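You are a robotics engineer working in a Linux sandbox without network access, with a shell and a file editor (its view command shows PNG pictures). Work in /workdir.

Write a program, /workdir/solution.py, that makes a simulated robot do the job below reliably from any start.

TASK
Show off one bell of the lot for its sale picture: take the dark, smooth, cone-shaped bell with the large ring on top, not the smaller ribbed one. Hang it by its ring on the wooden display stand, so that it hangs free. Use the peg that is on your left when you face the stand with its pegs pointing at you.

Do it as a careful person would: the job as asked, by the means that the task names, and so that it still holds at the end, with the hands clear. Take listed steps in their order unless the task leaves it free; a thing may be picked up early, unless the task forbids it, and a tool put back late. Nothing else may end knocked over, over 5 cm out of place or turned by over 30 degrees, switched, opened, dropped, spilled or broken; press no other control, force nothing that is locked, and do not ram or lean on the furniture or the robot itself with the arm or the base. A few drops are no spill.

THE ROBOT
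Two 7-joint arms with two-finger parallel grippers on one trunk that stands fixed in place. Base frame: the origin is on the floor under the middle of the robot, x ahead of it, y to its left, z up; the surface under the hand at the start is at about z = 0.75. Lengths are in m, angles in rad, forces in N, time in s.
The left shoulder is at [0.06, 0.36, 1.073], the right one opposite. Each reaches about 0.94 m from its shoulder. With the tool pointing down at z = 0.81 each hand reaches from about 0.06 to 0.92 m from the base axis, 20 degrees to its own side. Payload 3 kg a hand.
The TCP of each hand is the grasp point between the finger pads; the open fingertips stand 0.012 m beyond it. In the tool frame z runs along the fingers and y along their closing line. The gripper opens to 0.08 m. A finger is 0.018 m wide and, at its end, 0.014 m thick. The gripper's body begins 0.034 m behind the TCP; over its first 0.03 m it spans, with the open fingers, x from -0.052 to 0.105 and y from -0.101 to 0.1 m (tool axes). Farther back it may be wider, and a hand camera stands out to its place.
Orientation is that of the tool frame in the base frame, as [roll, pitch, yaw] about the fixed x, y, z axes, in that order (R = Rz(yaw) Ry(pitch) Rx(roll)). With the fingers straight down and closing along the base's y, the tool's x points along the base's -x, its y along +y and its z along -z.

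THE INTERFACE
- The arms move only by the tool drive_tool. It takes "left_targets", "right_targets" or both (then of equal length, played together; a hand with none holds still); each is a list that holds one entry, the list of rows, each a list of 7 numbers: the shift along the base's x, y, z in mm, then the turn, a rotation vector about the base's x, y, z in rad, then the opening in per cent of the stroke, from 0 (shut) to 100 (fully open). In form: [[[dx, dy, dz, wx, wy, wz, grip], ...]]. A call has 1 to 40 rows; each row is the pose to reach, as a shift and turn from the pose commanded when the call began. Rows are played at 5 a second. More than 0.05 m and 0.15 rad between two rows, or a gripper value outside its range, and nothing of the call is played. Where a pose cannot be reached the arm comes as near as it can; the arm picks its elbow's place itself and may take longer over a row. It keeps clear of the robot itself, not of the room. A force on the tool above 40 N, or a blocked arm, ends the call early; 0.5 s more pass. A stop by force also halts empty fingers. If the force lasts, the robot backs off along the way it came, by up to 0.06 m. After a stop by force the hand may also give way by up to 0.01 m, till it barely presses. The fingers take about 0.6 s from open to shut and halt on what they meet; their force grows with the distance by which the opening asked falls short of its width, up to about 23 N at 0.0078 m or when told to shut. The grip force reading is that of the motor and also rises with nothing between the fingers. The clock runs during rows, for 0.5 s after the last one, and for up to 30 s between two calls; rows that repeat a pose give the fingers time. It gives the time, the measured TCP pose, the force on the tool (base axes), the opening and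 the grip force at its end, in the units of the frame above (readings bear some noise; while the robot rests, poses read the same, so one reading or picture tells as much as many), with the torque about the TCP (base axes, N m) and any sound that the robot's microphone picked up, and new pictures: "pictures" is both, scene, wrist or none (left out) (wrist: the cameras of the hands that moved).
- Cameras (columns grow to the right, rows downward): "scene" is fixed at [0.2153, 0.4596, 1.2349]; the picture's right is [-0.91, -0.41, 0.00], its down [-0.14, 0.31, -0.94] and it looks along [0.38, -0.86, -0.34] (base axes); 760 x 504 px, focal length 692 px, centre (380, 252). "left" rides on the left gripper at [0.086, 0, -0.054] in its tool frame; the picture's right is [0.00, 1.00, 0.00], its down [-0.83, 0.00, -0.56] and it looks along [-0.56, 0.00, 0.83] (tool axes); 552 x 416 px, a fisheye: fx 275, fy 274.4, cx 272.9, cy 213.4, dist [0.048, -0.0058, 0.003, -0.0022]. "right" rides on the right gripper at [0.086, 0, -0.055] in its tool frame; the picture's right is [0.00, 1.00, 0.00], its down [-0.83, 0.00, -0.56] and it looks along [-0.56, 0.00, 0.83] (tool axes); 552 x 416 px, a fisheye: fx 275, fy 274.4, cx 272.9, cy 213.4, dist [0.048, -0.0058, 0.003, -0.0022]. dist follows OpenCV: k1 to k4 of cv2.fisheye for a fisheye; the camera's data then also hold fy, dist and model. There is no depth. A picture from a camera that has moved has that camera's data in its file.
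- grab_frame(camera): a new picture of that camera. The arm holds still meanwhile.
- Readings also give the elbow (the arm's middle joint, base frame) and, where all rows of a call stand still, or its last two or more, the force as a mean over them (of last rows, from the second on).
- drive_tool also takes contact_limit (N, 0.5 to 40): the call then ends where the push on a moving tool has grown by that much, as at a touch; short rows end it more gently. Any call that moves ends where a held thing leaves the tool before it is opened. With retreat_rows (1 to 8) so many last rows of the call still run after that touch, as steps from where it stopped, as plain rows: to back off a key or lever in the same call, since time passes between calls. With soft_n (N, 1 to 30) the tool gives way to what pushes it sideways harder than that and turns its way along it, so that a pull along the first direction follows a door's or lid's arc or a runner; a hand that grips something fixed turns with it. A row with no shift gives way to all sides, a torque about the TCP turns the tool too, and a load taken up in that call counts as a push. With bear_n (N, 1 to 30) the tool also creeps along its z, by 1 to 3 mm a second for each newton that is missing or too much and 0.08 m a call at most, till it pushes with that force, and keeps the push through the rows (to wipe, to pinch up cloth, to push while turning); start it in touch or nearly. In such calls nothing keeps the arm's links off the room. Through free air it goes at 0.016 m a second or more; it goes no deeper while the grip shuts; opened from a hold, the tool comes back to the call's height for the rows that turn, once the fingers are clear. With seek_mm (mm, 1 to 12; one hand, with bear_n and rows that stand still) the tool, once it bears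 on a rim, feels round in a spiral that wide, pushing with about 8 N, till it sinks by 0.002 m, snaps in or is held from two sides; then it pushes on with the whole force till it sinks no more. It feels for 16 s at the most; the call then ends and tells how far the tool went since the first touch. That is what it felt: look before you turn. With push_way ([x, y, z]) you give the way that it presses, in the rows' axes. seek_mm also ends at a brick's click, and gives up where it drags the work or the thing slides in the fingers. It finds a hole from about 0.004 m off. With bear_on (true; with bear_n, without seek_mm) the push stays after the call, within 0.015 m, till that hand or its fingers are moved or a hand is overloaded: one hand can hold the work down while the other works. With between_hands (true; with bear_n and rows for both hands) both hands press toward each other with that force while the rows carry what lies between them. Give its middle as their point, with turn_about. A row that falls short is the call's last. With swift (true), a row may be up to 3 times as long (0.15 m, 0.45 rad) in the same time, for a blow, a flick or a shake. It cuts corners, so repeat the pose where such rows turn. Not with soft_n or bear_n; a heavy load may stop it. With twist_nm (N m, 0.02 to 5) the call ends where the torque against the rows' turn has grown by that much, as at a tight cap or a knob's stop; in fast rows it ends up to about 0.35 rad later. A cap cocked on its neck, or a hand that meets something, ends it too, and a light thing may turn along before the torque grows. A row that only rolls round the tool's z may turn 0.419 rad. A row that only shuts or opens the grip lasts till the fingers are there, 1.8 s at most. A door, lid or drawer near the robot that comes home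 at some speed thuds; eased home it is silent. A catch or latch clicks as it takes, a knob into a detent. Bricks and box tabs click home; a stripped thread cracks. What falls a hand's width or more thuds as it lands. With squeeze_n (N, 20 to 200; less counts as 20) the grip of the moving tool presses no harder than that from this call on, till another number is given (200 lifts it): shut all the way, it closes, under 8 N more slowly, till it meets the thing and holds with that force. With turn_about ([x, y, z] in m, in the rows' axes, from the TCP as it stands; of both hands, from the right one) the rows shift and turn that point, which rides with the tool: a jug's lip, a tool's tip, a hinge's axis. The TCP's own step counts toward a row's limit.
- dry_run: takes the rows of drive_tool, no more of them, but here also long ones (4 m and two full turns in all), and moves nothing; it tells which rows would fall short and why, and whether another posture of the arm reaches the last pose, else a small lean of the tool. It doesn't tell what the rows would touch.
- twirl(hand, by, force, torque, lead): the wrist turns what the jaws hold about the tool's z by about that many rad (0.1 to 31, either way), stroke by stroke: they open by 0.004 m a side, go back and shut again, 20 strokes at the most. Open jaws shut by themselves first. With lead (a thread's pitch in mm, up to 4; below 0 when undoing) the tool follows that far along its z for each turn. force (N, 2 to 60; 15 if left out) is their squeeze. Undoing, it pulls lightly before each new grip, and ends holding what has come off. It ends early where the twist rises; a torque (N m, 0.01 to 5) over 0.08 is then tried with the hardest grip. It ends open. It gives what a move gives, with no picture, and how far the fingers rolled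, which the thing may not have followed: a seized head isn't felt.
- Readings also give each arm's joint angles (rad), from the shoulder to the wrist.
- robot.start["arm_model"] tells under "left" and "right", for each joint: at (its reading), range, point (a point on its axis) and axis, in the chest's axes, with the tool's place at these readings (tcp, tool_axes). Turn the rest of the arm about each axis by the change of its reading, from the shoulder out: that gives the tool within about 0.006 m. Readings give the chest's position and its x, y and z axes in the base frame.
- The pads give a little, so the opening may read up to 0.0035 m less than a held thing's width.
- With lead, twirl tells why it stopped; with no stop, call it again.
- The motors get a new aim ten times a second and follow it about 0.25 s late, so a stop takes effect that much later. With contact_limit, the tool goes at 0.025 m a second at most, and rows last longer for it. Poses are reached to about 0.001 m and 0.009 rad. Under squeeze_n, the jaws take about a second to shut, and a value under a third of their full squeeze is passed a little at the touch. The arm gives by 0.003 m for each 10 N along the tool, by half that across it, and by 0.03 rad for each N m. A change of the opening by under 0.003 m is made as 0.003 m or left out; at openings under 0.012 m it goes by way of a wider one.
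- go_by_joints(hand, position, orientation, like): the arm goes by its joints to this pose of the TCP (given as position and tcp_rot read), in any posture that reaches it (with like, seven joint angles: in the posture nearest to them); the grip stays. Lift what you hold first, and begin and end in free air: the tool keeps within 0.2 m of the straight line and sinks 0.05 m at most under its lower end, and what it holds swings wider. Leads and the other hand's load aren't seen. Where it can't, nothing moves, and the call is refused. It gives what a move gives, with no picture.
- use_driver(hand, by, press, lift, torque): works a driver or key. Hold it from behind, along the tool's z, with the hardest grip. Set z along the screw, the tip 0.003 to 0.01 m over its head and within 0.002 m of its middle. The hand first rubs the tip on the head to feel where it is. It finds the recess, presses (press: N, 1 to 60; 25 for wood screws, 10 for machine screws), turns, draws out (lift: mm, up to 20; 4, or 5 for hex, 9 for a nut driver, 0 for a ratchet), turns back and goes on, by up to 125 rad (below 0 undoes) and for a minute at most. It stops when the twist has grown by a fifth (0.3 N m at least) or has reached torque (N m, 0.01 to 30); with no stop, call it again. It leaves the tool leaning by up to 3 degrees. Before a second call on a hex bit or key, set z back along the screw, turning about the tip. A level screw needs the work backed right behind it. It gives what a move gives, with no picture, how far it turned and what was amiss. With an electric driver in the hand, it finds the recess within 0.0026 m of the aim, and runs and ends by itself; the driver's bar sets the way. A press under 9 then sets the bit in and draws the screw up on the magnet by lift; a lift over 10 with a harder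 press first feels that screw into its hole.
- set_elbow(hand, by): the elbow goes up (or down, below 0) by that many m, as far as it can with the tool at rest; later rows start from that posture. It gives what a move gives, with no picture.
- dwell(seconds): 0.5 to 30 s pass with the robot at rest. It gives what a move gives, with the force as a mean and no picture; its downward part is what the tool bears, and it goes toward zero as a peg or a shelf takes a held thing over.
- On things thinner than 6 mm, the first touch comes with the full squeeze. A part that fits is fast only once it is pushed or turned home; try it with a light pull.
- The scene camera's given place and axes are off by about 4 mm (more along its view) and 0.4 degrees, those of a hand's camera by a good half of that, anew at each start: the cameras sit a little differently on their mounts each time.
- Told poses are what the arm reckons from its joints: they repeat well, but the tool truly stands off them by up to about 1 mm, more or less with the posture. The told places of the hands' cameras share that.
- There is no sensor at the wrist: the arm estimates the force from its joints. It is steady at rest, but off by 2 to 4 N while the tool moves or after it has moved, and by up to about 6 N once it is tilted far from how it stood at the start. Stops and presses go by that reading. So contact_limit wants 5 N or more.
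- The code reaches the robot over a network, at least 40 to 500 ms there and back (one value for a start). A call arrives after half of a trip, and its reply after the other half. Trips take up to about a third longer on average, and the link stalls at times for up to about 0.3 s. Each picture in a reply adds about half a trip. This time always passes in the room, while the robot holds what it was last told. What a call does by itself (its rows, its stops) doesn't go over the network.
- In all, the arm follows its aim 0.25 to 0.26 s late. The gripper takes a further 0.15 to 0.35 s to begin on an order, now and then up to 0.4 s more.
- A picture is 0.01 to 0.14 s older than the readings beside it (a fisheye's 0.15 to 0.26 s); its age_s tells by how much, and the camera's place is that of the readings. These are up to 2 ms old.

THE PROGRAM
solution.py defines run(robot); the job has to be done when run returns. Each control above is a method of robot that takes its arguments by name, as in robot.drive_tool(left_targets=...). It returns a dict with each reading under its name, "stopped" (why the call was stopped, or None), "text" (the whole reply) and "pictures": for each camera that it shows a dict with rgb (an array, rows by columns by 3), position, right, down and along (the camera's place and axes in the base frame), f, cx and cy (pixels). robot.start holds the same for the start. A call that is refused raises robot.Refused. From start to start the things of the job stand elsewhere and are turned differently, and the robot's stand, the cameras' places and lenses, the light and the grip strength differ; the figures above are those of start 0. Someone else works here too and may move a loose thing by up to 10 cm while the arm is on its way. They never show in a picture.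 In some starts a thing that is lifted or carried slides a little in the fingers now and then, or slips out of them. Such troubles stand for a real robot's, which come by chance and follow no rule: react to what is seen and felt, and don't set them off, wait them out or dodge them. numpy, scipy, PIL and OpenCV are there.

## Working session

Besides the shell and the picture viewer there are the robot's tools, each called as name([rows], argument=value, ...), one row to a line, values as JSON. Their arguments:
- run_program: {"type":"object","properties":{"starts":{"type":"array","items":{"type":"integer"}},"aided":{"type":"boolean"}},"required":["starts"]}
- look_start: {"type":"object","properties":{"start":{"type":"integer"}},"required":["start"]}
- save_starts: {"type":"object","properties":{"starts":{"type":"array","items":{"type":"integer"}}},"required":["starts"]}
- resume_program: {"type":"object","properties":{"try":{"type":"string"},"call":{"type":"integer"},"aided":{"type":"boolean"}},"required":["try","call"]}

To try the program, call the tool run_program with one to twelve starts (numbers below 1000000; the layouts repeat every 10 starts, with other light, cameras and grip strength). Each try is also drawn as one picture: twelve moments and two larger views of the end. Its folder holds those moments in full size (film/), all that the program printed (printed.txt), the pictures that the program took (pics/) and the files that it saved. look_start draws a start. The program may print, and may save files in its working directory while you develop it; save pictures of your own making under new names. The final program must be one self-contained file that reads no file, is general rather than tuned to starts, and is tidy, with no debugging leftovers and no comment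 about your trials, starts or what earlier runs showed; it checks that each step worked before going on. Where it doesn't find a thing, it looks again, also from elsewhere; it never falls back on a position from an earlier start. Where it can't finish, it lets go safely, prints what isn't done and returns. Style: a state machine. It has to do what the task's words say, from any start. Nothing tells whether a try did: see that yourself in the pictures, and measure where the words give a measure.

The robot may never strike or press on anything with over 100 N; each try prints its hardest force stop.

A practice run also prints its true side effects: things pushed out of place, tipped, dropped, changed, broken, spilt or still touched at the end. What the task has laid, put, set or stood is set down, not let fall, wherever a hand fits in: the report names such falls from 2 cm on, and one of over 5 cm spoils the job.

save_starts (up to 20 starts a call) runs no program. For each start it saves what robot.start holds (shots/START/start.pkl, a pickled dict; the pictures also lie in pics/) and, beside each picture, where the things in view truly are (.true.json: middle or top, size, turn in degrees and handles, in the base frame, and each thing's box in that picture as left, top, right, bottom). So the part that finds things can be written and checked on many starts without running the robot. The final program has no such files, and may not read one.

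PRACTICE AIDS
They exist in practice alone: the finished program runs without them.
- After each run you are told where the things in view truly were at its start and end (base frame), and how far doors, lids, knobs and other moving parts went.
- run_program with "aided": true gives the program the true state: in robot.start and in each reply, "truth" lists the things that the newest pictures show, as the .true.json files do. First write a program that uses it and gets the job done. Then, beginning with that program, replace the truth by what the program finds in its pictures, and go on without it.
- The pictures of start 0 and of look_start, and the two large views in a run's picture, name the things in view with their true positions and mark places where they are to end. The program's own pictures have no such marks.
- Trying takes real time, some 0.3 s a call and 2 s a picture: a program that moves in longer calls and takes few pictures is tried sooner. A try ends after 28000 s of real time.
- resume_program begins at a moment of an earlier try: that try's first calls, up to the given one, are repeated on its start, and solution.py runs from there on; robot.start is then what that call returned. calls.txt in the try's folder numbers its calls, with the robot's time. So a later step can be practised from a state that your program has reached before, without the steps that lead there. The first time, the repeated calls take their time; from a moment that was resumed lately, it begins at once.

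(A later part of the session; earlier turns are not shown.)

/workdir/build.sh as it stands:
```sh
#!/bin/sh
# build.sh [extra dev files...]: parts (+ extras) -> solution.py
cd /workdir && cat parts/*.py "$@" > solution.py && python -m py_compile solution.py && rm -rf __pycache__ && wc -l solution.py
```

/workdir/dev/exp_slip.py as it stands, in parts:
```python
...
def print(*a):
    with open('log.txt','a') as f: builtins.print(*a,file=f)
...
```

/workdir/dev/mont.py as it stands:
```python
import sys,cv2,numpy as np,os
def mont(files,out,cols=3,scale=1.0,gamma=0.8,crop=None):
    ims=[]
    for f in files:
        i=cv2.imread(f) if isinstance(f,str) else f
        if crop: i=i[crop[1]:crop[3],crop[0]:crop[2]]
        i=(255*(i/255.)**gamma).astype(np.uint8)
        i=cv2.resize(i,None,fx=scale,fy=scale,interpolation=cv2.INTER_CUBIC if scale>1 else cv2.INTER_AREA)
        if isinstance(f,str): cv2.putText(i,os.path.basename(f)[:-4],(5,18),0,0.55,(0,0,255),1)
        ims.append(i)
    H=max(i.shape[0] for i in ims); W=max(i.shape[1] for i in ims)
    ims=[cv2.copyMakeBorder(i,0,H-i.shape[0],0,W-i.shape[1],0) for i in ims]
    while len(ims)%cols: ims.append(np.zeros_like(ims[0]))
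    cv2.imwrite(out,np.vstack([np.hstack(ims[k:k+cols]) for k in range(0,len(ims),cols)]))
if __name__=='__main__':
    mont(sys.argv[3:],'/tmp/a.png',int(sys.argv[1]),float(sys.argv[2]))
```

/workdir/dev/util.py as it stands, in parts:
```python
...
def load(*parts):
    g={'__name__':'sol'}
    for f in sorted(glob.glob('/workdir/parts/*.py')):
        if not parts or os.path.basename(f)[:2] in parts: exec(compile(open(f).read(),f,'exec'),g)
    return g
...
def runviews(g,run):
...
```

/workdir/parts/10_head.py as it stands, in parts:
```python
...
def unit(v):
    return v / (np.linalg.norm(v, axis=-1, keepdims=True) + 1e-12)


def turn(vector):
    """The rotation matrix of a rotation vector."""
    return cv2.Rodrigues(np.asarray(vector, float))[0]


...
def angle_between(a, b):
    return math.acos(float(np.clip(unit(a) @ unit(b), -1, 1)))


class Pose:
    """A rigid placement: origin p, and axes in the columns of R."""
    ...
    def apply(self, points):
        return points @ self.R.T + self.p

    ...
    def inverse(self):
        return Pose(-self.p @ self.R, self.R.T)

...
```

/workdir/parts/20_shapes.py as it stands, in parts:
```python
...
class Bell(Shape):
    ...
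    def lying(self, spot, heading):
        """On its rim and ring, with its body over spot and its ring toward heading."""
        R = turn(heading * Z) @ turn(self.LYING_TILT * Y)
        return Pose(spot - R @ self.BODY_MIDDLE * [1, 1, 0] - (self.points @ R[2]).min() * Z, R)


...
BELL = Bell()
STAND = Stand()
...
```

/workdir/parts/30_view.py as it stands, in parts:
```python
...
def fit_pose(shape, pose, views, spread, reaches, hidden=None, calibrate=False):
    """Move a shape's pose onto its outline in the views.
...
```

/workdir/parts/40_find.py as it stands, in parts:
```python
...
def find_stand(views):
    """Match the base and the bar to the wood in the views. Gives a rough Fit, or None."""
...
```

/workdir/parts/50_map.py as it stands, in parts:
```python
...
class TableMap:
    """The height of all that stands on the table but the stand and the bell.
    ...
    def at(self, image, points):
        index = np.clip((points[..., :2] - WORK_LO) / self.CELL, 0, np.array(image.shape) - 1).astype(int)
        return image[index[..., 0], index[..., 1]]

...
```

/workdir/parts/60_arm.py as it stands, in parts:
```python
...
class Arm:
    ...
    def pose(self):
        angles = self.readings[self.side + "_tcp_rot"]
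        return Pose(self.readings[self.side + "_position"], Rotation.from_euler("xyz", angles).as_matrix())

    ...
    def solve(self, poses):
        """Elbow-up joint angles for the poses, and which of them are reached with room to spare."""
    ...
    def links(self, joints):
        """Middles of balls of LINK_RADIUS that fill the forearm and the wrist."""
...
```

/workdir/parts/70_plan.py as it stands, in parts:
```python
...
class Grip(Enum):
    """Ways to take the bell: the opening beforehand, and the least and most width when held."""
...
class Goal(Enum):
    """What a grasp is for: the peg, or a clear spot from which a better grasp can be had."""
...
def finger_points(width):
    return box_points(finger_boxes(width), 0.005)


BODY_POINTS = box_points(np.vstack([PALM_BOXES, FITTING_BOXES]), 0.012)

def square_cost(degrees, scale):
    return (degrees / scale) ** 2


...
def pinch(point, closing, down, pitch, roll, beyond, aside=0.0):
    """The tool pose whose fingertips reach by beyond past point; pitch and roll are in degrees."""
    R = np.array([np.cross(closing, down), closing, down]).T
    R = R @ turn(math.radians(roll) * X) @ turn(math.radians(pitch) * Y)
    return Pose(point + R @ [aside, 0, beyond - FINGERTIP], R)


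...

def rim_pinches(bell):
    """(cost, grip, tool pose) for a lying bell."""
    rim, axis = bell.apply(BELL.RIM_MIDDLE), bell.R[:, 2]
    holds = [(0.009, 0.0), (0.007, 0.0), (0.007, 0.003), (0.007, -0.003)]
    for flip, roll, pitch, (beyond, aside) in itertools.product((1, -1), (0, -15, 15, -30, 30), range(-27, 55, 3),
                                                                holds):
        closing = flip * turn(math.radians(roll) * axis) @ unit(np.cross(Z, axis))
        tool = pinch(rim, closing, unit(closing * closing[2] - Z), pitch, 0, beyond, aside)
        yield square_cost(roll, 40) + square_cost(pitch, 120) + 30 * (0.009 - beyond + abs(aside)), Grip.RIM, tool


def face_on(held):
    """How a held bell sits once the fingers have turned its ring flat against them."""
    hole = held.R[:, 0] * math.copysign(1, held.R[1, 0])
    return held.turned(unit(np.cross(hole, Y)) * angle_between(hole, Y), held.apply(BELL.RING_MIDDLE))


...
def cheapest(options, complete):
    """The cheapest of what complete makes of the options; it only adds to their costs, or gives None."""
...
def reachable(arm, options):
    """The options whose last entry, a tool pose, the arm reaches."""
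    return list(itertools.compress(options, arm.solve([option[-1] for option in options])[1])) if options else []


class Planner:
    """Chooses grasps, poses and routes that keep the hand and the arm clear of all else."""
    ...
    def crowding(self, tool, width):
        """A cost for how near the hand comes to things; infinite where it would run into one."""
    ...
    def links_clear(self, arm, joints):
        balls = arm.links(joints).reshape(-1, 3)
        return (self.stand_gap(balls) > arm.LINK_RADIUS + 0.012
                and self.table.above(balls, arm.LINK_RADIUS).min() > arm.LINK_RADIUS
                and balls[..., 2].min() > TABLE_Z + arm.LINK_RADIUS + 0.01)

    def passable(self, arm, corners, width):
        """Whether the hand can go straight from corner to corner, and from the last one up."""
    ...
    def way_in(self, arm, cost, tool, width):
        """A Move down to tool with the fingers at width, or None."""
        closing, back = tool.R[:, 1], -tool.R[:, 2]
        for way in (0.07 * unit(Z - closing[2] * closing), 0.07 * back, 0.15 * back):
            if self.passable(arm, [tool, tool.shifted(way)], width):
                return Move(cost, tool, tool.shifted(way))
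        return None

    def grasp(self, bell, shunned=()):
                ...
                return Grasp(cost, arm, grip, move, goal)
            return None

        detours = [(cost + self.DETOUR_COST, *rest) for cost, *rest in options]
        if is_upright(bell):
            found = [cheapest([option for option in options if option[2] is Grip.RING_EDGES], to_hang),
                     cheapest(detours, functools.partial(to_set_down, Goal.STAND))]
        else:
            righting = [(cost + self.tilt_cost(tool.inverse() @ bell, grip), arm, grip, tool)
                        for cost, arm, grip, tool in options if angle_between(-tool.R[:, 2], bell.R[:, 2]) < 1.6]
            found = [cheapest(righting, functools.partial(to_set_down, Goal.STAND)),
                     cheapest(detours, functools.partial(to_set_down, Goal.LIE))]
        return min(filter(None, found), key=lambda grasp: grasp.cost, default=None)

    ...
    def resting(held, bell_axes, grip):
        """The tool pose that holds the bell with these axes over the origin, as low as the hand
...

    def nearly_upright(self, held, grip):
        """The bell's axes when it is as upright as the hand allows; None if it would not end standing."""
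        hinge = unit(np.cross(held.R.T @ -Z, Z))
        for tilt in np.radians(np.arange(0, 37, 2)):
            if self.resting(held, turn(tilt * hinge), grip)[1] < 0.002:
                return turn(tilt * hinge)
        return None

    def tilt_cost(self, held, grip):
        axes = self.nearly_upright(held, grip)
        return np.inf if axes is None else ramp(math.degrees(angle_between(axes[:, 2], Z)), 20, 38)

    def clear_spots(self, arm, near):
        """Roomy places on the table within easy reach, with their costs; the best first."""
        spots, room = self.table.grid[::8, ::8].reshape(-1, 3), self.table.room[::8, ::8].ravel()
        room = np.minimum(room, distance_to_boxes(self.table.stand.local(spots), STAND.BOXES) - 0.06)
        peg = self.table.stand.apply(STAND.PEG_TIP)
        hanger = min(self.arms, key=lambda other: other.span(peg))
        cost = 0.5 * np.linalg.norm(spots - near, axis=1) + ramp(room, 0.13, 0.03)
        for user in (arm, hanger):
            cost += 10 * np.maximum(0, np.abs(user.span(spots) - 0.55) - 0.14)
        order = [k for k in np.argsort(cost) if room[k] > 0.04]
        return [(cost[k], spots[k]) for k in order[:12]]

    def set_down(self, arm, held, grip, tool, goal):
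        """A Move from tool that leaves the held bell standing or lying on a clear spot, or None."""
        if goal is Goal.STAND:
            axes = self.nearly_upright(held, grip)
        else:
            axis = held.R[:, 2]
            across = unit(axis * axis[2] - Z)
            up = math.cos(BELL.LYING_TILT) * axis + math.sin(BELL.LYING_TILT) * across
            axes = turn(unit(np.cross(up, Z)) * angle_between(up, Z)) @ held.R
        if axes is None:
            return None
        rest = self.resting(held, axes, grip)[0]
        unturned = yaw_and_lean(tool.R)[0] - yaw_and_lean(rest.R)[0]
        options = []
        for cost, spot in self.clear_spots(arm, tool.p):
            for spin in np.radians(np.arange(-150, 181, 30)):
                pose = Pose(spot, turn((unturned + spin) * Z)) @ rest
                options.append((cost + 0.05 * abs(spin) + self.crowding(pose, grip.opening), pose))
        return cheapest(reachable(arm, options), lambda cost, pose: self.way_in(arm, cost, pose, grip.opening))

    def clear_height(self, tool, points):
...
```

View /workdir/runs/009_start0/film.png

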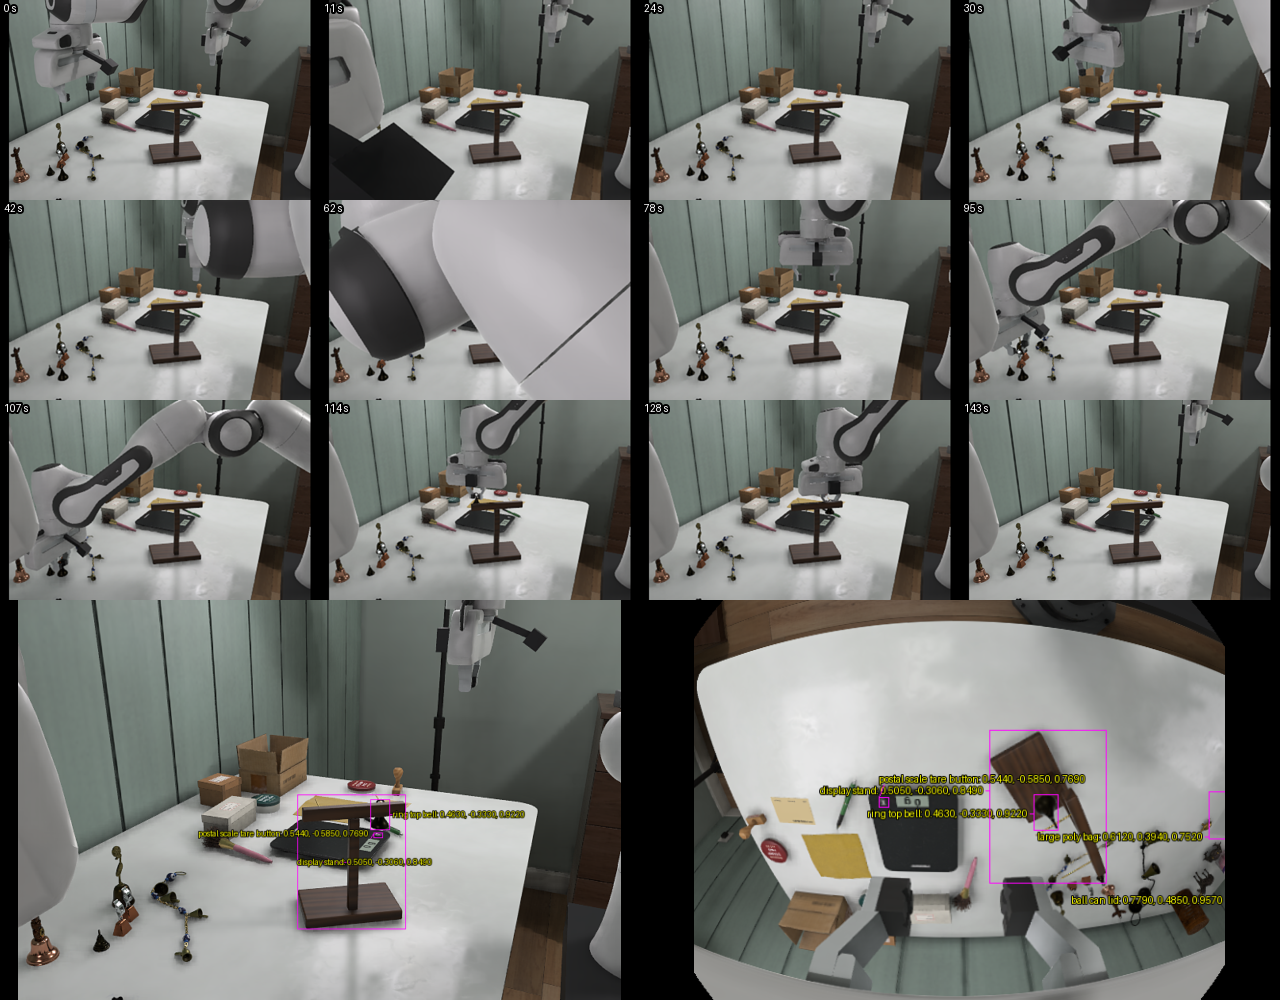

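```bash
cd /workdir && cat > /tmp/t3.py <<'E'
import sys,time; sys.path.insert(0,'/workdir/dev')
from util import *
g=load(); globals().update({k:v for k,v in g.items() if not k.startswith('__')})
np.set_printoptions(precision=3,suppress=True,linewidth=200)
bell=BELL.lying(np.array([.42,.25,.75]),0.0)
print(bell.p,bell.apply(BELL.RIM_MIDDLE),bell.apply(BELL.RING_MIDDLE))
rim, axis = bell.apply(BELL.RIM_MIDDLE), bell.R[:, 2]
for flip in (1,-1):
  for beyond,aside in [(0.012,0),(0.009,0),(0.007,0),(0.007,.003),(0.007,-.003),(0.005,0)]:
    for pitch in range(-60,61,3):
        closing = flip * unit(np.cross(Z, axis))
        tool = pinch(rim, closing, unit(closing * closing[2] - Z), pitch, 0, beyond, aside)
        b=tool.apply(BODY_POINTS)[:,2].min()-.75; f=tool.apply(finger_points(.046))[:,2].min()-.75
        if b<.004 or f<.0015: continue
        held=tool.inverse()@bell
        hinge = unit(np.cross(held.R.T @ -Z, Z))
        res=[]
        for tilt in (0,10,20,25,30,35,40,45):
            res.append(Planner.resting(held,turn(np.radians(tilt)*hinge),Grip.RIM)[1]*1000)
        if res[-1]<6: print(flip,beyond,aside,pitch,'body %.1f fing %.1f ang %.0f'%(b*1e3,f*1e3,np.degrees(angle_between(-tool.R[:,2],axis))),np.round(res,1))
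E
python /tmp/t3.py
```

```text
[0.411 0.25  0.765] [0.413 0.25  0.764] [0.449 0.25  0.753]
1 0.009 0 33 body 29.4 fing 1.7 ang 74 [94.3 77.5 58.5 48.4 37.9 27.1 16.2  5.2]
1 0.009 0 36 body 25.6 fing 1.6 ang 71 [90.3 72.7 53.1 42.7 32.  21.1 10.1  3. ]
1 0.007 0 33 body 31.1 fing 3.4 ang 74 [93.8 76.7 57.4 47.1 36.4 25.6 14.6  3.5]
1 0.007 0 36 body 27.2 fing 3.2 ang 71 [89.6 71.7 51.8 41.3 30.5 19.5  8.4  1.2]
1 0.007 0 39 body 23.4 fing 3.0 ang 68 [85.2 66.6 46.2 35.4 24.5 13.3  2.1  0.9]
1 0.007 0 42 body 19.5 fing 2.9 ang 65 [80.6 61.4 40.4 29.5 18.3  7.1  1.9  0.6]
1 0.007 0 45 body 15.5 fing 2.8 ang 62 [75.7 55.9 34.5 23.4 12.2  2.9  1.6  0.3]
1 0.007 0 48 body 11.6 fing 2.8 ang 59 [70.7 50.3 28.5 17.3  6.   2.6  1.3  0. ]
1 0.007 0 51 body 7.7 fing 2.7 ang 56 [65.5 44.5 22.4 11.1  3.7  2.3  0.9  0. ]
1 0.007 0.003 33 body 32.7 fing 5.0 ang 74 [96.7 79.4 59.8 49.3 38.5 27.5 16.2  4.9]
1 0.007 0.003 36 body 29.0 fing 4.9 ang 71 [92.4 74.4 54.2 43.5 32.5 21.3  9.9  2.5]
1 0.007 0.003 39 body 25.3 fing 4.9 ang 68 [88.  69.2 48.4 37.5 26.3 15.   3.5  2.1]
1 0.007 0.003 42 body 21.5 fing 4.9 ang 65 [83.3 63.8 42.5 31.4 20.1  8.6  3.1  1.7]
1 0.007 0.003 45 body 17.7 fing 4.9 ang 62 [78.4 58.3 36.5 25.2 13.8  4.2  2.7  1.2]
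1 0.007 0.003 48 body 13.8 fing 5.0 ang 59 [73.3 52.5 30.4 18.9  7.4  3.8  2.3  0.7]
1 0.007 0.003 51 body 10.0 fing 5.1 ang 56 [68.  46.7 24.2 12.6  5.   3.4  1.8  0.1]
1 0.007 0.003 54 body 6.2 fing 5.2 ang 53 [62.5 40.7 17.9  6.3  4.6  2.9  1.2  0. ]
1 0.007 -0.003 33 body 29.5 fing 1.7 ang 74 [90.9 74.  54.9 44.8 34.4 23.7 12.9  2. ]
1 0.005 0 33 body 32.8 fing 5.0 ang 74 [93.2 75.8 56.2 45.7 35.  24.  12.9  1.7]
1 0.005 0 36 body 28.9 fing 4.8 ang 71 [89.  70.8 50.6 39.9 29.  17.9  6.6  0. ]
1 0.005 0 39 body 24.9 fing 4.6 ang 68 [84.5 65.6 44.8 34.  22.9 11.7  0.4  0. ]
1 0.005 0 42 body 20.9 fing 4.4 ang 65 [79.7 60.2 39.  27.9 16.7  5.4  0.1  0. ]
1 0.005 0 45 body 17.0 fing 4.2 ang 62 [74.8 54.7 33.  21.8 10.5  1.1  0.   0. ]
1 0.005 0 48 body 13.0 fing 4.1 ang 59 [69.7 49.  26.9 15.6  4.2  0.8  0.   0. ]
1 0.005 0 51 body 9.0 fing 4.0 ang 56 [64.3 43.1 20.8  9.4  1.9  0.5  0.   0. ]
1 0.005 0 54 body 5.0 fing 3.9 ang 53 [58.9 37.2 14.6  3.1  1.6  0.1  0.   0. ]
-1 0.009 0 -27 body 6.5 fing 2.0 ang 80 [44.7 31.2 17.   9.7  6.1  5.3  4.4  3.5]
-1 0.009 0 -24 body 12.7 fing 2.2 ang 83 [47.8 34.7 20.7 13.5  6.2  5.3  4.4  3.6]
-1 0.009 0 -21 body 18.9 fing 2.5 ang 86 [50.7 38.  24.3 17.2 10.   5.2  4.5  3.7]
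-1 0.009 0 -18 body 25.1 fing 2.8 ang 89 [53.6 41.3 27.9 20.9 13.8  6.6  4.4  3.7]
-1 0.009 0 -15 body 31.3 fing 3.1 ang 92 [57.8 44.4 31.4 24.5 17.5 10.4  4.4  3.7]
-1 0.009 0 -12 body 37.4 fing 3.5 ang 95 [62.6 47.4 34.7 28.  21.1 14.1  7.   3.6]
-1 0.009 0 -9 body 43.5 fing 3.8 ang 98 [69.7 50.3 38.  31.5 24.7 17.8 10.8  3.7]
-1 0.007 0 -27 body 8.3 fing 3.8 ang 80 [44.3 30.6 16.   8.6  4.9  3.9  2.9  1.9]
-1 0.007 0 -24 body 14.6 fing 4.1 ang 83 [47.5 34.1 19.8 12.4  5.   3.9  3.   2. ]
-1 0.007 0 -21 body 20.8 fing 4.4 ang 86 [50.6 37.6 23.5 16.2  8.9  4.   3.1  2.2]
-1 0.007 0 -18 body 27.0 fing 4.7 ang 89 [53.5 40.9 27.2 20.  12.7  5.4  3.1  2.3]
-1 0.007 0 -15 body 33.2 fing 5.0 ang 92 [57.9 44.1 30.7 23.7 16.5  9.3  3.1  2.3]
-1 0.007 0 -12 body 39.4 fing 5.4 ang 95 [62.8 47.3 34.2 27.3 20.3 13.1  5.8  2.4]
-1 0.007 0 -9 body 45.5 fing 5.8 ang 98 [70.  50.3 37.6 30.9 24.  16.9  9.7  2.5]
-1 0.007 0.003 -27 body 6.9 fing 2.4 ang 80 [41.4 27.7 13.4  6.1  2.6  1.8  0.9  0.1]
-1 0.007 0.003 -24 body 13.3 fing 2.9 ang 83 [44.6 31.2 17.1  9.9  2.6  1.7  0.9  0.2]
-1 0.007 0.003 -21 body 19.7 fing 3.3 ang 86 [47.6 34.6 20.8 13.6  6.4  1.6  0.9  0.2]
-1 0.007 0.003 -18 body 26.1 fing 3.8 ang 89 [50.6 38.  24.4 17.3 10.2  3.   0.8  0.2]
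-1 0.007 0.003 -15 body 32.5 fing 4.3 ang 92 [54.9 41.2 27.9 20.9 13.9  6.7  0.8  0.1]
-1 0.007 0.003 -12 body 38.8 fing 4.8 ang 95 [59.8 44.3 31.3 24.5 17.6 10.5  3.4  0.1]
-1 0.007 0.003 -9 body 45.0 fing 5.3 ang 98 [67.1 47.3 34.7 28.  21.2 14.2  7.2  0.1]
-1 0.007 0.003 -6 body 50.7 fing 5.9 ang 101 [75.2 50.9 37.9 31.4 24.7 17.9 10.9  3.9]
-1 0.007 -0.003 -27 body 9.7 fing 5.2 ang 80 [47.3 33.4 18.6 11.   7.2  6.   4.8  3.6]
-1 0.007 -0.003 -24 body 15.8 fing 5.3 ang 83 [50.5 37.  22.5 15.   7.4  6.2  5.   3.9]
-1 0.007 -0.003 -21 body 21.9 fing 5.4 ang 86 [53.6 40.5 26.3 18.9 11.4  6.3  5.2  4.1]
-1 0.007 -0.003 -18 body 28.0 fing 5.6 ang 89 [56.5 43.9 30.  22.7 15.3  7.8  5.4  4.3]
-1 0.007 -0.003 -15 body 34.0 fing 5.8 ang 92 [60.9 47.1 33.6 26.5 19.2 11.8  5.5  4.5]
-1 0.007 -0.003 -12 body 40.0 fing 6.0 ang 95 [65.7 50.3 37.1 30.2 23.  15.7  8.3  4.7]
-1 0.007 -0.003 -9 body 45.9 fing 6.3 ang 98 [73.  53.3 40.5 33.7 26.7 19.6 12.3  4.9]
-1 0.005 0 -27 body 10.1 fing 5.6 ang 80 [44.  29.9 15.   7.4  3.6  2.5  1.3  0.2]
-1 0.005 0 -24 body 16.4 fing 5.9 ang 83 [47.3 33.5 18.9 11.4  3.8  2.6  1.5  0.5]
-1 0.005 0 -21 body 22.7 fing 6.2 ang 86 [50.5 37.1 22.7 15.3  7.8  2.7  1.7  0.6]
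-1 0.005 0 -18 body 28.9 fing 6.6 ang 89 [53.5 40.5 26.4 19.1 11.7  4.2  1.8  0.8]
-1 0.005 0 -15 body 35.2 fing 7.0 ang 92 [57.9 43.9 30.1 22.9 15.6  8.2  1.9  1. ]
-1 0.005 0 -12 body 41.4 fing 7.4 ang 95 [62.9 47.1 33.7 26.7 19.4 12.1  4.7  1.1]
-1 0.005 0 -9 body 47.4 fing 7.8 ang 98 [70.3 50.2 37.2 30.3 23.2 16.   8.6  1.3]
-1 0.005 0 -6 body 53.0 fing 8.2 ang 101 [78.5 53.9 40.6 33.8 26.9 19.8 12.6  5.3]
```

```bash
cd /workdir && python - <<'E'
import re
p='parts/70_plan.py'; s=open(p).read()
a=s.index("    def nearly_upright(self, held, grip):"); b=s.index("    def clear_spots(")
s=s[:a]+'''    def nearly_upright(self, held, grip):
        """A cost, and the bell's axes when it is as upright as the hand allows; let go so, it rights itself."""
        hinge = unit(np.cross(held.R.T @ -Z, Z))
        best = np.inf, None
        for tilt in range(0, 39, 2):
            axes = turn(math.radians(tilt) * hinge)
            fall = self.resting(held, axes, grip)[1]
            cost = square_cost(tilt, 45) + square_cost(fall, 0.006)
            if fall < 0.005 and cost < best[0]:
                best = cost, axes
        return best

'''+s[b:]
s=s.replace("cost + self.tilt_cost(tool.inverse() @ bell, grip), arm","cost + self.nearly_upright(tool.inverse() @ bell, grip)[0], arm")
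s=s.replace("axes = self.nearly_upright(held, grip)\n","axes = self.nearly_upright(held, grip)[1]\n")
s=s.replace("def square_cost(degrees, scale):\n    return (degrees / scale) ** 2","def square_cost(value, scale):\n    return (value / scale) ** 2")
open(p,'w').write(s)
E
python /tmp/t2.py
```

```text
0 flower 110.000015
    right RING_EDGES HANG cost 0.40 (pick 0.40) pitch -0 roll -0 yaw 179 ring [ 0.  0. -2.] entry [0.   0.   0.07] 0.9 34 0.1
    None 0.1 None 0.0
    left RIM LIE cost 2.00 (pick 2.00) pitch 3 roll -0 yaw -65 ring [36.483 -0.    12.096] entry [0.   0.   0.07] 1.7 20 0.0
1 flower 110.000015
    left RING_EDGES HANG cost 1.66 (pick 1.52) pitch 25 roll -0 yaw 1 ring [-0.  0. -2.] entry [0.   0.   0.07] 0.6 36 0.1
    None 0.1 None 0.0
    left RIM LIE cost 2.00 (pick 2.00) pitch 3 roll -0 yaw -65 ring [36.483 -0.    12.096] entry [0.   0.   0.07] 1.6 20 0.0
4 flower 110.000015
    None 0.3 None 0.0
    None 0.1 None 0.0
    left RIM LIE cost 2.00 (pick 2.00) pitch 3 roll -0 yaw -65 ring [36.483 -0.    12.096] entry [0.   0.   0.07] 1.5 20 0.0
5 flower 110.000015
    right RING_EDGES HANG cost 0.58 (pick 0.57) pitch -10 roll -0 yaw 140 ring [ 0. -0. -2.] entry [-0.009  0.008  0.069] 1.1 32 0.1
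    right RIM LIE cost 2.52 (pick 2.52) pitch 9 roll -0 yaw 57 ring [-33.795   0.     19.483] entry [-0.006 -0.009  0.069] 0.3 32 0.1
    left RIM LIE cost 2.00 (pick 2.00) pitch 3 roll -0 yaw -65 ring [36.483 -0.    12.096] entry [0.   0.   0.07] 1.5 20 0.0
7 flower 110.000015
    left RING_EDGES HANG cost 0.92 (pick 0.79) pitch 10 roll 12 yaw 9 ring [-0. -0. -1.] entry [-0.002  0.014  0.068] 3.2 36 0.1
    None 0.2 None 0.0
    left RIM LIE cost 2.00 (pick 2.00) pitch 3 roll -0 yaw -65 ring [36.483 -0.    12.096] entry [0.   0.   0.07] 1.7 20 0.0
9 flower 110.000015
    left RING_EDGES HANG cost 1.68 (pick 1.62) pitch 5 roll 22 yaw 10 ring [0. 0. 3.] entry [-0.004  0.026  0.065] 1.6 31 0.0
    None 0.1 None 0.0
    left RIM LIE cost 2.00 (pick 2.00) pitch 3 roll -0 yaw -65 ring [36.483 -0.    12.096] entry [0.   0.   0.07] 1.5 20 0.0
```

```bash
cd /workdir && cat > /tmp/t4.py <<'E'
import sys,time; sys.path.insert(0,'/workdir/dev')
from util import *
g=load(); globals().update({k:v for k,v in g.items() if not k.startswith('__')})
np.set_printoptions(precision=3,suppress=True,linewidth=200)
arms,V,T=runviews(g,f'008_start0'); t=T['display stand']; b=T['ring top bell']
for side in arms:
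    W=[v for v in V if v.side==side]
    f=find_stand(W[:4])
    st=fit_pose(STAND,Pose([*f.pose.p[:2],.75],f.pose.R),W,[.01,.01,.0005,.001,.001,.1],(12,8,5,3,2,2),calibrate=True).pose
m=TableMap(V,st,None); P=Planner(list(arms.values()),m)
arm=arms['left']
for hd in np.radians(np.arange(0,360,45)):
  bell=BELL.lying(np.array([.5,.15,.75]),hd); print('heading',round(np.degrees(hd)),m.at(m.room,bell.p))
  for cost,grip,tool in rim_pinches(bell):
    if cost>square_cost(54,120)+.16 or abs(tool.R[2,1])>.01: continue
    held=tool.inverse()@bell; c,axes=P.nearly_upright(held,grip)
    cr=P.crowding(tool,grip.opening)
    if c==np.inf or cr==np.inf: continue
    u=-tool.R[2]; pitch=round(np.degrees(np.arctan2(u[0],u[2])))
    if pitch not in(-24,48,-18,42) or abs(held.apply(BELL.RIM_MIDDLE)[0])>.001 or held.apply(BELL.RIM_MIDDLE)[2]<.004: continue
    j,ok=arm.solve([tool])
    print('  ',pitch,'c %.2f cr %.2f'%(c,cr),'reach',ok[0],j[0],'links',P.links_clear(arm,j),'low %.3f'%(arm.links(j)[...,2].min()-.75),'way',bool(P.way_in(arm,0,tool,grip.opening)),'set',bool(P.set_down(arm,held,grip,tool,Goal.STAND)))
E
python /tmp/t4.py
```

```text
heading 0 0.16144348856488452
heading 45 0.16404877323527903
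heading 90 0.15742934923323543
heading 135 0.15388307249337074
heading 180 0.14718695594379277
heading 225 0.14427751037497147
heading 270 0.14718695594379277
heading 315 0.15315351775261318
```

```bash
cd /workdir && sed -i 's/    if c==np.inf or cr==np.inf: continue/    /; s/np.arange(0,360,45)/[0,90]/' /tmp/t4.py && python /tmp/t4.py
```

```text
heading 0 0.16144348856488452
   -18 c inf cr 0.00 reach True [0.363 0.509 0.055 2.214 0.151 0.712 0.286] links True low 0.216 way True set False
   -24 c inf cr 0.00 reach True [0.344 0.549 0.06  2.133 0.171 0.855 0.263] links True low 0.208 way True set False
   -18 c inf cr 0.00 reach True [ 0.901  0.517 -0.469  2.543 -0.452 -0.164 -2.167] links True low 0.185 way True set False
   -24 c inf cr 0.00 reach True [ 1.176  0.643 -0.734  2.557 -0.56  -0.329 -1.95 ] links True low 0.172 way True set False
heading 90 0.15742934923323543
   -18 c inf cr 0.00 reach True [0.082 0.487 0.37  2.415 0.694 0.184 1.295] links True low 0.205 way True set False
   -24 c inf cr 0.00 reach True [-0.03   0.51   0.468  2.395  0.924  0.209  1.039] links True low 0.205 way True set False
   -18 c inf cr 0.00 reach True [ 0.662  0.497 -0.147  2.27  -0.375  0.572 -0.708] links True low 0.216 way True set False
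   -24 c inf cr 0.00 reach True [ 0.707  0.524 -0.163  2.219 -0.439  0.682 -0.633] links True low 0.208 way True set False
```

```bash
cd /workdir && sed -i 's/pitch=round(np.degrees/pitch=-round(np.degrees/; s/    $/    if c==np.inf: continue/; s/in \[0,90\]/in np.arange(0,360,60)/; s/np.radians(\[0,90\])/np.radians(np.arange(0,360,60))/' /tmp/t4.py && python /tmp/t4.py
```

```text
heading 0 0.16144348856488452
   42 c 0.87 cr 0.00 reach True [0.298 0.714 0.066 1.86  0.207 1.27  0.23 ] links True low 0.172 way True set True
   48 c 0.79 cr 0.00 reach True [0.285 0.781 0.069 1.761 0.216 1.405 0.228] links True low 0.156 way True set True
   -24 c 1.03 cr 0.00 reach True [ 0.345  0.55   0.06   2.132  0.169  0.856 -2.877] links True low 0.208 way True set True
   -18 c 1.04 cr 0.00 reach True [ 0.364  0.509  0.055  2.214  0.15   0.714 -2.853] links True low 0.216 way True set True
heading 60 0.16404877323527903
   42 c 0.87 cr 0.00 reach True [-0.013  0.575  0.282  2.214  0.821  0.79   0.577] links True low 0.172 way True set True
   48 c 0.79 cr 0.00 reach True [-0.052  0.614  0.284  2.174  0.849  0.889  0.53 ] links True low 0.156 way True set True
   -24 c 1.03 cr 0.00 reach True [ 0.127  0.494  0.254  2.316  0.639  0.506 -2.326] links True low 0.208 way True set True
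   -18 c 1.04 cr 0.00 reach True [ 0.187  0.477  0.225  2.347  0.528  0.424 -2.199] links True low 0.216 way True set True
heading 120 0.15388307249337074
   42 c 0.87 cr 0.00 reach True [-0.117  0.543  0.497  2.323  2.258  0.326  0.129] links True low 0.172 way True set True
   48 c 0.79 cr 0.00 reach True [-0.164  0.547  0.495  2.362  2.271  0.461  0.069] links True low 0.156 way True set True
   -24 c 1.03 cr 0.00 reach True [-0.295  0.656  0.776  2.481  0.766 -0.23  -1.533] links True low 0.182 way True set True
   -18 c 1.04 cr 0.00 reach True [-0.007  0.528  0.484  2.486  0.554 -0.086 -1.217] links True low 0.189 way True set True
heading 180 0.14718695594379277
   42 c 0.87 cr 0.00 reach False [ 1.678  1.268 -1.108  2.553 -0.496 -0.734 -1.42 ] links True low 0.141 way False set True
   48 c 0.79 cr 0.00 reach False [ 1.785  1.44  -1.119  2.57  -0.381 -0.781 -1.317] links True low 0.129 way False set True
   -24 c 1.03 cr 0.00 reach True [ 1.108  0.633 -0.678  2.528 -0.514 -0.306  1.121] links True low 0.170 way True set True
   -18 c 1.04 cr 0.00 reach True [ 0.845  0.524 -0.425  2.51  -0.422 -0.146  0.928] links True low 0.184 way True set True
heading 240 0.14427751037497147
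   42 c 0.87 cr 0.00 reach True [ 0.945  0.56  -0.331  2.263 -0.953  0.698 -0.588] links True low 0.172 way True set True
   48 c 0.79 cr 0.00 reach True [ 0.985  0.594 -0.33   2.233 -0.988  0.796 -0.528] links True low 0.156 way True set True
   -24 c 1.03 cr 0.00 reach False [ 0.801  0.491 -0.303  2.346 -0.727  0.426  2.26 ] links True low 0.208 way False set True
   -18 c 1.04 cr 0.00 reach False [ 0.735  0.476 -0.265  2.37  -0.586  0.357  2.102] links True low 0.213 way False set True
heading 300 0.15315351775261318
   42 c 0.87 cr 0.00 reach True [ 0.643  0.698 -0.091  1.898 -0.281  1.225 -0.304] links True low 0.172 way True set True
   48 c 0.79 cr 0.00 reach True [ 0.66   0.762 -0.094  1.806 -0.293  1.355 -0.299] links True low 0.156 way True set True
   -24 c 1.03 cr 0.00 reach False [ 0.582  0.542 -0.083  2.152 -0.233  0.824 -3.495] links True low 0.208 way False set True
   -18 c 1.04 cr 0.00 reach False [ 0.556  0.505 -0.076  2.228 -0.205  0.688 -3.527] links True low 0.216 way False set True
```

```bash
cd /workdir && python - <<'E'
p='parts/70_plan.py'; s=open(p).read()
a=s.index("def rim_pinches(bell):"); b=s.index("def face_on(")
s=s[:a]+'''def rim_pinch(bell, flip, roll, pitch, beyond, aside):
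    """A tool pose across the rim of a lying bell, rolled about the bell's axis."""
    axis = bell.R[:, 2]
    closing = flip * turn(math.radians(roll) * axis) @ unit(np.cross(Z, axis))
    return pinch(bell.apply(BELL.RIM_MIDDLE), closing, unit(closing * closing[2] - Z), pitch, 0, beyond, aside)


def rim_pinches(bell):
    """(cost, grip, tool pose) for a lying bell."""
    holds = [(0.009, 0.0), (0.007, 0.0), (0.007, 0.003), (0.007, -0.003)]
    for flip, roll, pitch, hold in itertools.product((1, -1), (0, -15, 15, -30, 30), range(-27, 55, 3), holds):
        cost = square_cost(roll, 40) + square_cost(pitch, 120) + 30 * (0.009 - hold[0] + abs(hold[1]))
        yield cost, Grip.RIM, rim_pinch(bell, flip, roll, pitch, *hold)


'''+s[b:]
s=s.replace('''        return cheapest(reachable(arm, options), lambda cost, pose: self.way_in(arm, cost, pose, grip.opening))
''','''
        def complete(cost, pose):
            useful = goal is Goal.STAND or self.can_be_righted(pose @ held)
            return self.way_in(arm, cost, pose, grip.opening) if useful else None

        return cheapest(reachable(arm, options), complete)

    def can_be_righted(self, bell):
        """Whether a hand can get at a lying bell from the side of its mouth."""
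        tools = rim_pinch(bell, 1, 0, 45, 0.007, 0), rim_pinch(bell, -1, 0, -24, 0.007, 0)
        return any(self.passable(arm, [tool], Grip.RIM.opening) for arm in self.arms for tool in tools)
''')
open(p,'w').write(s)
E
./build.sh dev/hooks.py dev/trace.py
```

```text
1661 solution.py
```

run_program(starts=[8,20], aided=true)

```text
start 8: the program ran to its end; ended at 120 s after 68 calls; force stops 0; side effects: none; picture: runs/010_start8/film.png
truly, at the start (base frame, m): ring top bell middle [0.701, 0.081, 0.774], turned -123.0 degrees; left peg of the display stand top [0.545, -0.069, 0.939], turned -107.0 degrees; tiny string bell middle [0.613, 0.154, 0.761], turned to 0.1 degrees (shut 0.0, open 360.0); small string bell middle [0.74, 0.215, 0.764], turned to -3.0 degrees (shut 0.0, open 360.0); tiny chain bell middle [0.625, 0.017, 0.756], turned to 0.0 degrees (shut 0.0, open 360.0); brass turtle middle [0.583, 0.361, 0.757], turned -50.0 degrees; display stand middle [0.532, -0.117, 0.849], turned -107.0 degrees; totem pole bell middle [0.817, 0.099, 0.802], turned -69.0 degrees; mini cow bell clip jaw middle [0.754, 0.001, 0.793], turned to -0.0 degrees (shut 0.0, open 32.0); ribbed bell middle [0.755, 0.047, 0.766], turned -42.0 degrees; mini cow bell clip middle [0.759, 0.002, 0.787], turned to -0.6 degrees (shut -55.0, open 55.0); mini cow bell middle [0.757, 0.001, 0.762], turned -81.0 degrees; mini cow bell clip jaw middle [0.772, -0.036, 0.793], turned to -0.0 degrees (shut 0.0, open 32.0); mini cow bell clip middle [0.777, -0.035, 0.787], turned to -0.6 degrees (shut -55.0, open 55.0); medium string bell clapper middle [0.845, 0.247, 0.756], turned to 0.0 degrees (shut -29.0, open 29.0); medium string bell middle [0.856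, 0.258, 0.765], turned to -0.1 degrees (shut 0.0, open 360.0)
truly, at the end (base frame, m): ring top bell middle [0.546, -0.069, 0.922], turned 29.0 degrees; left peg of the display stand top [0.551, -0.071, 0.939], turned -109.0 degrees; postal scale tare button middle [0.494, -0.485, 0.769], slid to -0.0 (shut 0.0, open 0.002); pen middle [0.515, -0.575, 0.755], turned -30.0 degrees; postal scale middle [0.58, -0.43, 0.759], turned -90.0 degrees; large poly bag middle [0.563, 0.494, 0.752]; ball can lid middle [0.729, 0.585, 0.957], turned -55.0 degrees; brass turtle middle [0.583, 0.361, 0.757], turned -50.0 degrees; tennis ball middle [0.73, 0.583, 0.918], turned -90.0 degrees
truly, parts that move: tiny string bell turns from 0 (shut) to 360 (open) degrees: 0.1 at the start, 0.1 to 0.1 on the way, 0.1 at the end; small string bell turns from 0 (shut) to 360 (open) degrees: -3 at the start, -3 to -3 on the way, -3 at the end; tiny chain bell turns from 0 (shut) to 360 (open) degrees: 0 at the start, 0 to 0 on the way, 0 at the end; mini cow bell clip jaw turns from 0 (shut) to 32 (open) degrees: -0 at the start, -0 to -0 on the way, -0 at the end; mini cow bell clip turns from -55 (shut) to 55 (open) degrees: -0.6 at the start, -0.6 to -0.6 on the way, -0.6 at the end; mini cow bell clip jaw turns from 0 (shut) to 32 (open) degrees: -0 at the start, -0 to -0 on the way, -0 at the end; mini cow bell clip turns from -55 (shut) to 55 (open) degrees: -0.6 at the start, -0.6 to -0.6 on the way, -0.6 at the end; medium string bell clapper turns from -29 (shut) to 29 (open) degrees: 0 at the start, 0 to 0 on the way, 0 at the end
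The bell hangs by its ring on the left peg.

start 20: the program ran to its end; ended at 255 s after 135 calls; force stops 0; side effects: none; picture: runs/010_start20/film.png
truly, at the start (base frame, m): ring top bell middle [0.756, -0.051, 0.774], turned 89.0 degrees; left peg of the display stand top [0.464, -0.335, 0.939], turned 34.0 degrees; display stand middle [0.505, -0.306, 0.849], turned 34.0 degrees; tiny string bell middle [0.663, 0.054, 0.761], turned to 0.1 degrees (shut 0.0, open 360.0); tiny chain bell middle [0.675, -0.083, 0.756], turned to 0.0 degrees (shut 0.0, open 360.0); mini cow bell clip jaw middle [0.804, -0.099, 0.793], turned to -0.0 degrees (shut 0.0, open 32.0); small chain bell clapper middle [0.713, -0.184, 0.753], turned to 0.0 degrees (shut -26.0, open 26.0); mini cow bell clip middle [0.809, -0.098, 0.787], turned to -0.6 degrees (shut -55.0, open 55.0); small chain bell middle [0.726, -0.181, 0.756], turned to -0.2 degrees (shut 0.0, open 360.0); ribbed bell middle [0.805, -0.053, 0.766], turned -42.0 degrees; mini cow bell clip jaw middle [0.822, -0.136, 0.793], turned to -0.0 degrees (shut 0.0, open 32.0); mini cow bell middle [0.807, -0.099, 0.762], turned -81.0 degrees; mini cow bell clip middle [0.827, -0.135, 0.787], turned to -0.6 degrees (shut -55.0, open 55.0); small string bell middle [0.79, 0.115, 0.764], turned to -3.0 degrees (shut 0.0, open 360.0); postal scale tare button middle [0.544, -0.585, 0.769], slid to -0.0 (shut 0.0, open 0.002); totem pole bell middle [0.867, -0.001, 0.802], turned -69.0 degrees
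truly, at the end (base frame, m): ring top bell middle [0.464, -0.335, 0.922], turned -144.0 degrees; left peg of the display stand top [0.464, -0.335, 0.939], turned 34.0 degrees; display stand middle [0.505, -0.306, 0.849], turned 34.0 degrees; postal scale tare button middle [0.544, -0.585, 0.769], slid to -0.0 (shut 0.0, open 0.002); large poly bag middle [0.613, 0.394, 0.752]
truly, parts that move: tiny string bell turns from 0 (shut) to 360 (open) degrees: 0.1 at the start, 0.1 to 0.1 on the way, 0.1 at the end; tiny chain bell turns from 0 (shut) to 360 (open) degrees: 0 at the start, 0 to 0 on the way, 0 at the end; mini cow bell clip jaw turns from 0 (shut) to 32 (open) degrees: -0 at the start, -0 to -0 on the way, -0 at the end; small chain bell clapper turns from -26 (shut) to 26 (open) degrees: 0 at the start, 0 to 0 on the way, 0 at the end; mini cow bell clip turns from -55 (shut) to 55 (open) degrees: -0.6 at the start, -0.6 to -0.6 on the way, -0.6 at the end; small chain bell turns from 0 (shut) to 360 (open) degrees: -0.2 at the start, -0.2 to -0.2 on the way, -0.2 at the end; mini cow bell clip jaw turns from 0 (shut) to 32 (open) degrees: -0 at the start, -0 to -0 on the way, -0 at the end; mini cow bell clip turns from -55 (shut) to 55 (open) degrees: -0.6 at the start, -0.6 to -0.6 on the way, -0.6 at the end
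The bell hangs by its ring on the left peg.
```

```bash
cd /workdir && cat runs/010_start8/log.txt; echo; grep -v "check_hold good=True" runs/010_start20/log.txt
```

```text
[27] calibrate left stand [ 532.7 -117.1  750.1] tilt 0 mount [-1.1 -1.   3.  -0.3  1.3 -2.4] (2.0s)
[27] survey ==> SEARCH t=39 left w=0.0799 TRUE [0.701, 0.081, 0.774] y-123 t0 (2.7s)
[33] inspect rough 0.92 -> 0.92 [0.93 1.   0.8 ] [701.6  81.1 749.6] tilt 0 (0.5s)
[33] search ==> PLAN t=58 left w=0.0799 TRUE [0.701, 0.081, 0.774] y-123 t0 (3.5s)
[33] grasp left RING_EDGES HANG cost 0.25 pick 0.25 pitch 0 roll -0 yaw 149 in [0.   0.   0.07] (1.0s)
[33] plan ==> GRASP t=58 left w=0.0799 TRUE [0.701, 0.081, 0.774] y-123 t0 (2.5s)
[46] check_hold good=True ring [ 1.3  0.7 -4. ] rim [ 1.   0.4 33.6] axis [ 0.01  0.01 -1.  ] hole [-0.99 -0.1  -0.01] w 0.0139 (0.1s)
[47] take ==> CARRY t=81 left w=0.0139 TRUE [0.7, 0.081, 0.844] y-124 t0 (0.4s)
[51] check_hold good=True ring [ 0.9 -0.1 -3.6] rim [ 0.6 -0.2 34. ] axis [ 0.01  0.   -1.  ] hole [-0.99 -0.12 -0.01] w 0.0139 peg -33.3 [ 0.4 -0.1 -0.5] (0.1s)
[51] carry ==> THREAD t=91 left w=0.0139 TRUE [0.491, -0.053, 0.928] y75 t1 (0.3s)
[53] check_hold good=True ring [ 0.9  0.  -3.6] rim [ 0.8 -0.1 34. ] axis [ 0.  0. -1.] hole [-0.99 -0.12 -0.01] w 0.0139 peg -20.3 [0.1 0.1 0.6] (0.1s)
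[55] check_hold good=True ring [ 1.1  0.1 -4.1] rim [ 1.  -0.2 33.5] axis [ 0.    0.01 -1.  ] hole [-0.99 -0.12 -0.01] w 0.0139 peg -8.4 [-0.1  0.   0.4] (0.1s)
[57] check_hold good=True ring [ 0.9  0.1 -4. ] rim [ 0.6 -0.2 33.6] axis [ 0.01  0.01 -1.  ] hole [-0.99 -0.11 -0.01] w 0.0139 peg 5.7 [-0.1 -0.  -0.2] (0.1s)
[59] check_hold good=True ring [ 1.2  0.  -4.1] rim [ 0.9 -0.3 33.5] axis [ 0.01  0.01 -1.  ] hole [-0.99 -0.14 -0.01] w 0.0139 peg 13.6 [-0.2 -0.  -0.2] (0.1s)
[61] check_hold good=False ring [ 8.3 -0.1 -3.8] rim [ 8.3  0.4 33.8] axis [-0.   -0.01 -1.  ] hole [-0.98 -0.18  0.  ] w 0.0081 peg 17.1 [ 1.6 -0.  -0.5] (0.1s)
[61] stand_in peg moved [-1.  -0.1  0. ] (0.0s)
[61] thread ==> RELEASE t=101 left w=0.0081 TRUE [0.539, -0.068, 0.923] y24 t2 (0.4s)
[65] release ==> VERIFY t=110 left w=0.0360 TRUE [0.546, -0.069, 0.922] y29 t2 (0.0s)
[67] hanging_bell 0.70 [0.84 0.5  0.42] depth 25.6 miss [-0.8 -0.2 -1.6] (0.0s)
[67] verify ==> DONE t=112 left w=0.0360 TRUE [0.546, -0.069, 0.922] y29 t2 (0.1s)
[68] finish DONE (0.1s)

[27] calibrate left stand [ 504.9 -305.9  750. ] tilt 0 mount [-3.7  2.3 -1.3 -0.9  1.3  1.8] (1.9s)
[27] survey ==> SEARCH t=38 left w=0.0800 TRUE [0.756, -0.051, 0.774] y89 t0 (2.6s)
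[33] inspect rough 0.97 -> 0.98 [0.96 1.   0.99] [755.7 -50.8 749.3] tilt 0 (0.5s)
[33] search ==> PLAN t=58 left w=0.0800 TRUE [0.756, -0.051, 0.774] y89 t0 (3.8s)
[33] grasp right RING_EDGES HANG cost 0.40 pick 0.40 pitch -0 roll -0 yaw -2 in [-0.   -0.    0.07] (1.0s)
[33] plan ==> GRASP t=58 left w=0.0800 TRUE [0.756, -0.051, 0.774] y89 t0 (2.4s)
[41] calibrate right stand [ 506.1 -305.6  750. ] tilt 0 mount [ 2.4  0.1 -0.9  2.7  0.4 -0.3] (2.3s)
[54] take ==> CARRY t=103 right w=0.0138 TRUE [0.757, -0.051, 0.843] y88 t0 (2.8s)
  [55] STOP stopped in row 5 (right hand): the held thing left the tool; the commanded pose is now the measured one
[55] carry raised Dropped: the bell slipped out of the fingers
[57] recover ==> SEARCH t=110 right w=0.0361 TRUE [0.728, -0.03, 0.758] y-148 t107 (0.0s)
[69] inspect rough 0.98 -> 0.97 [0.94 0.99 0.99] [741.3 -49.  764.5] tilt 106 (0.4s)
[69] search ==> PLAN t=137 right w=0.0361 TRUE [0.728, -0.03, 0.758] y-148 t107 (2.3s)
[69] grasp right RIM STAND cost 1.93 pick 1.93 pitch -42 roll -0 yaw 122 in [0.   0.   0.07] (0.4s)
[69] plan ==> GRASP t=137 right w=0.0361 TRUE [0.728, -0.03, 0.758] y-148 t107 (2.0s)
[84] take ==> SET_DOWN t=161 right w=0.0285 TRUE [0.729, -0.029, 0.828] y-149 t107 (0.3s)
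[89] set_down ==> SEARCH t=172 right w=0.0455 TRUE [0.498, -0.04, 0.774] y-144 t0 (0.3s)
[101] inspect rough 0.94 -> 0.98 [0.96 1.   0.99] [498.6 -39.4 750.3] tilt 0 (0.4s)
[101] search ==> PLAN t=198 right w=0.0455 TRUE [0.498, -0.04, 0.774] y-144 t0 (2.1s)
[101] grasp right RING_EDGES HANG cost 0.00 pick 0.00 pitch 0 roll -0 yaw 127 in [0.   0.   0.07] (1.5s)
[101] plan ==> GRASP t=198 right w=0.0455 TRUE [0.498, -0.04, 0.774] y-144 t0 (3.5s)
[115] take ==> CARRY t=224 right w=0.0138 TRUE [0.497, -0.039, 0.844] y-144 t0 (0.3s)
[117] stand_in peg moved [-0.9  0.2  0.2] (0.0s)
[117] carry ==> THREAD t=229 right w=0.0140 TRUE [0.497, -0.383, 0.924] y-144 t1 (0.2s)
[127] thread ==> RELEASE t=238 right w=0.0140 TRUE [0.464, -0.335, 0.922] y-144 t1 (0.5s)
[131] release ==> VERIFY t=245 right w=0.0361 TRUE [0.464, -0.335, 0.922] y-144 t1 (0.0s)
[133] hanging_bell 0.96 [0.93 1.   1.  ] depth 25.5 miss [ 0.3 -0.2 -1.7] (0.0s)
[133] verify ==> DONE t=248 right w=0.0361 TRUE [0.464, -0.335, 0.922] y-144 t1 (0.0s)
[135] finish DONE (0.0s)
```

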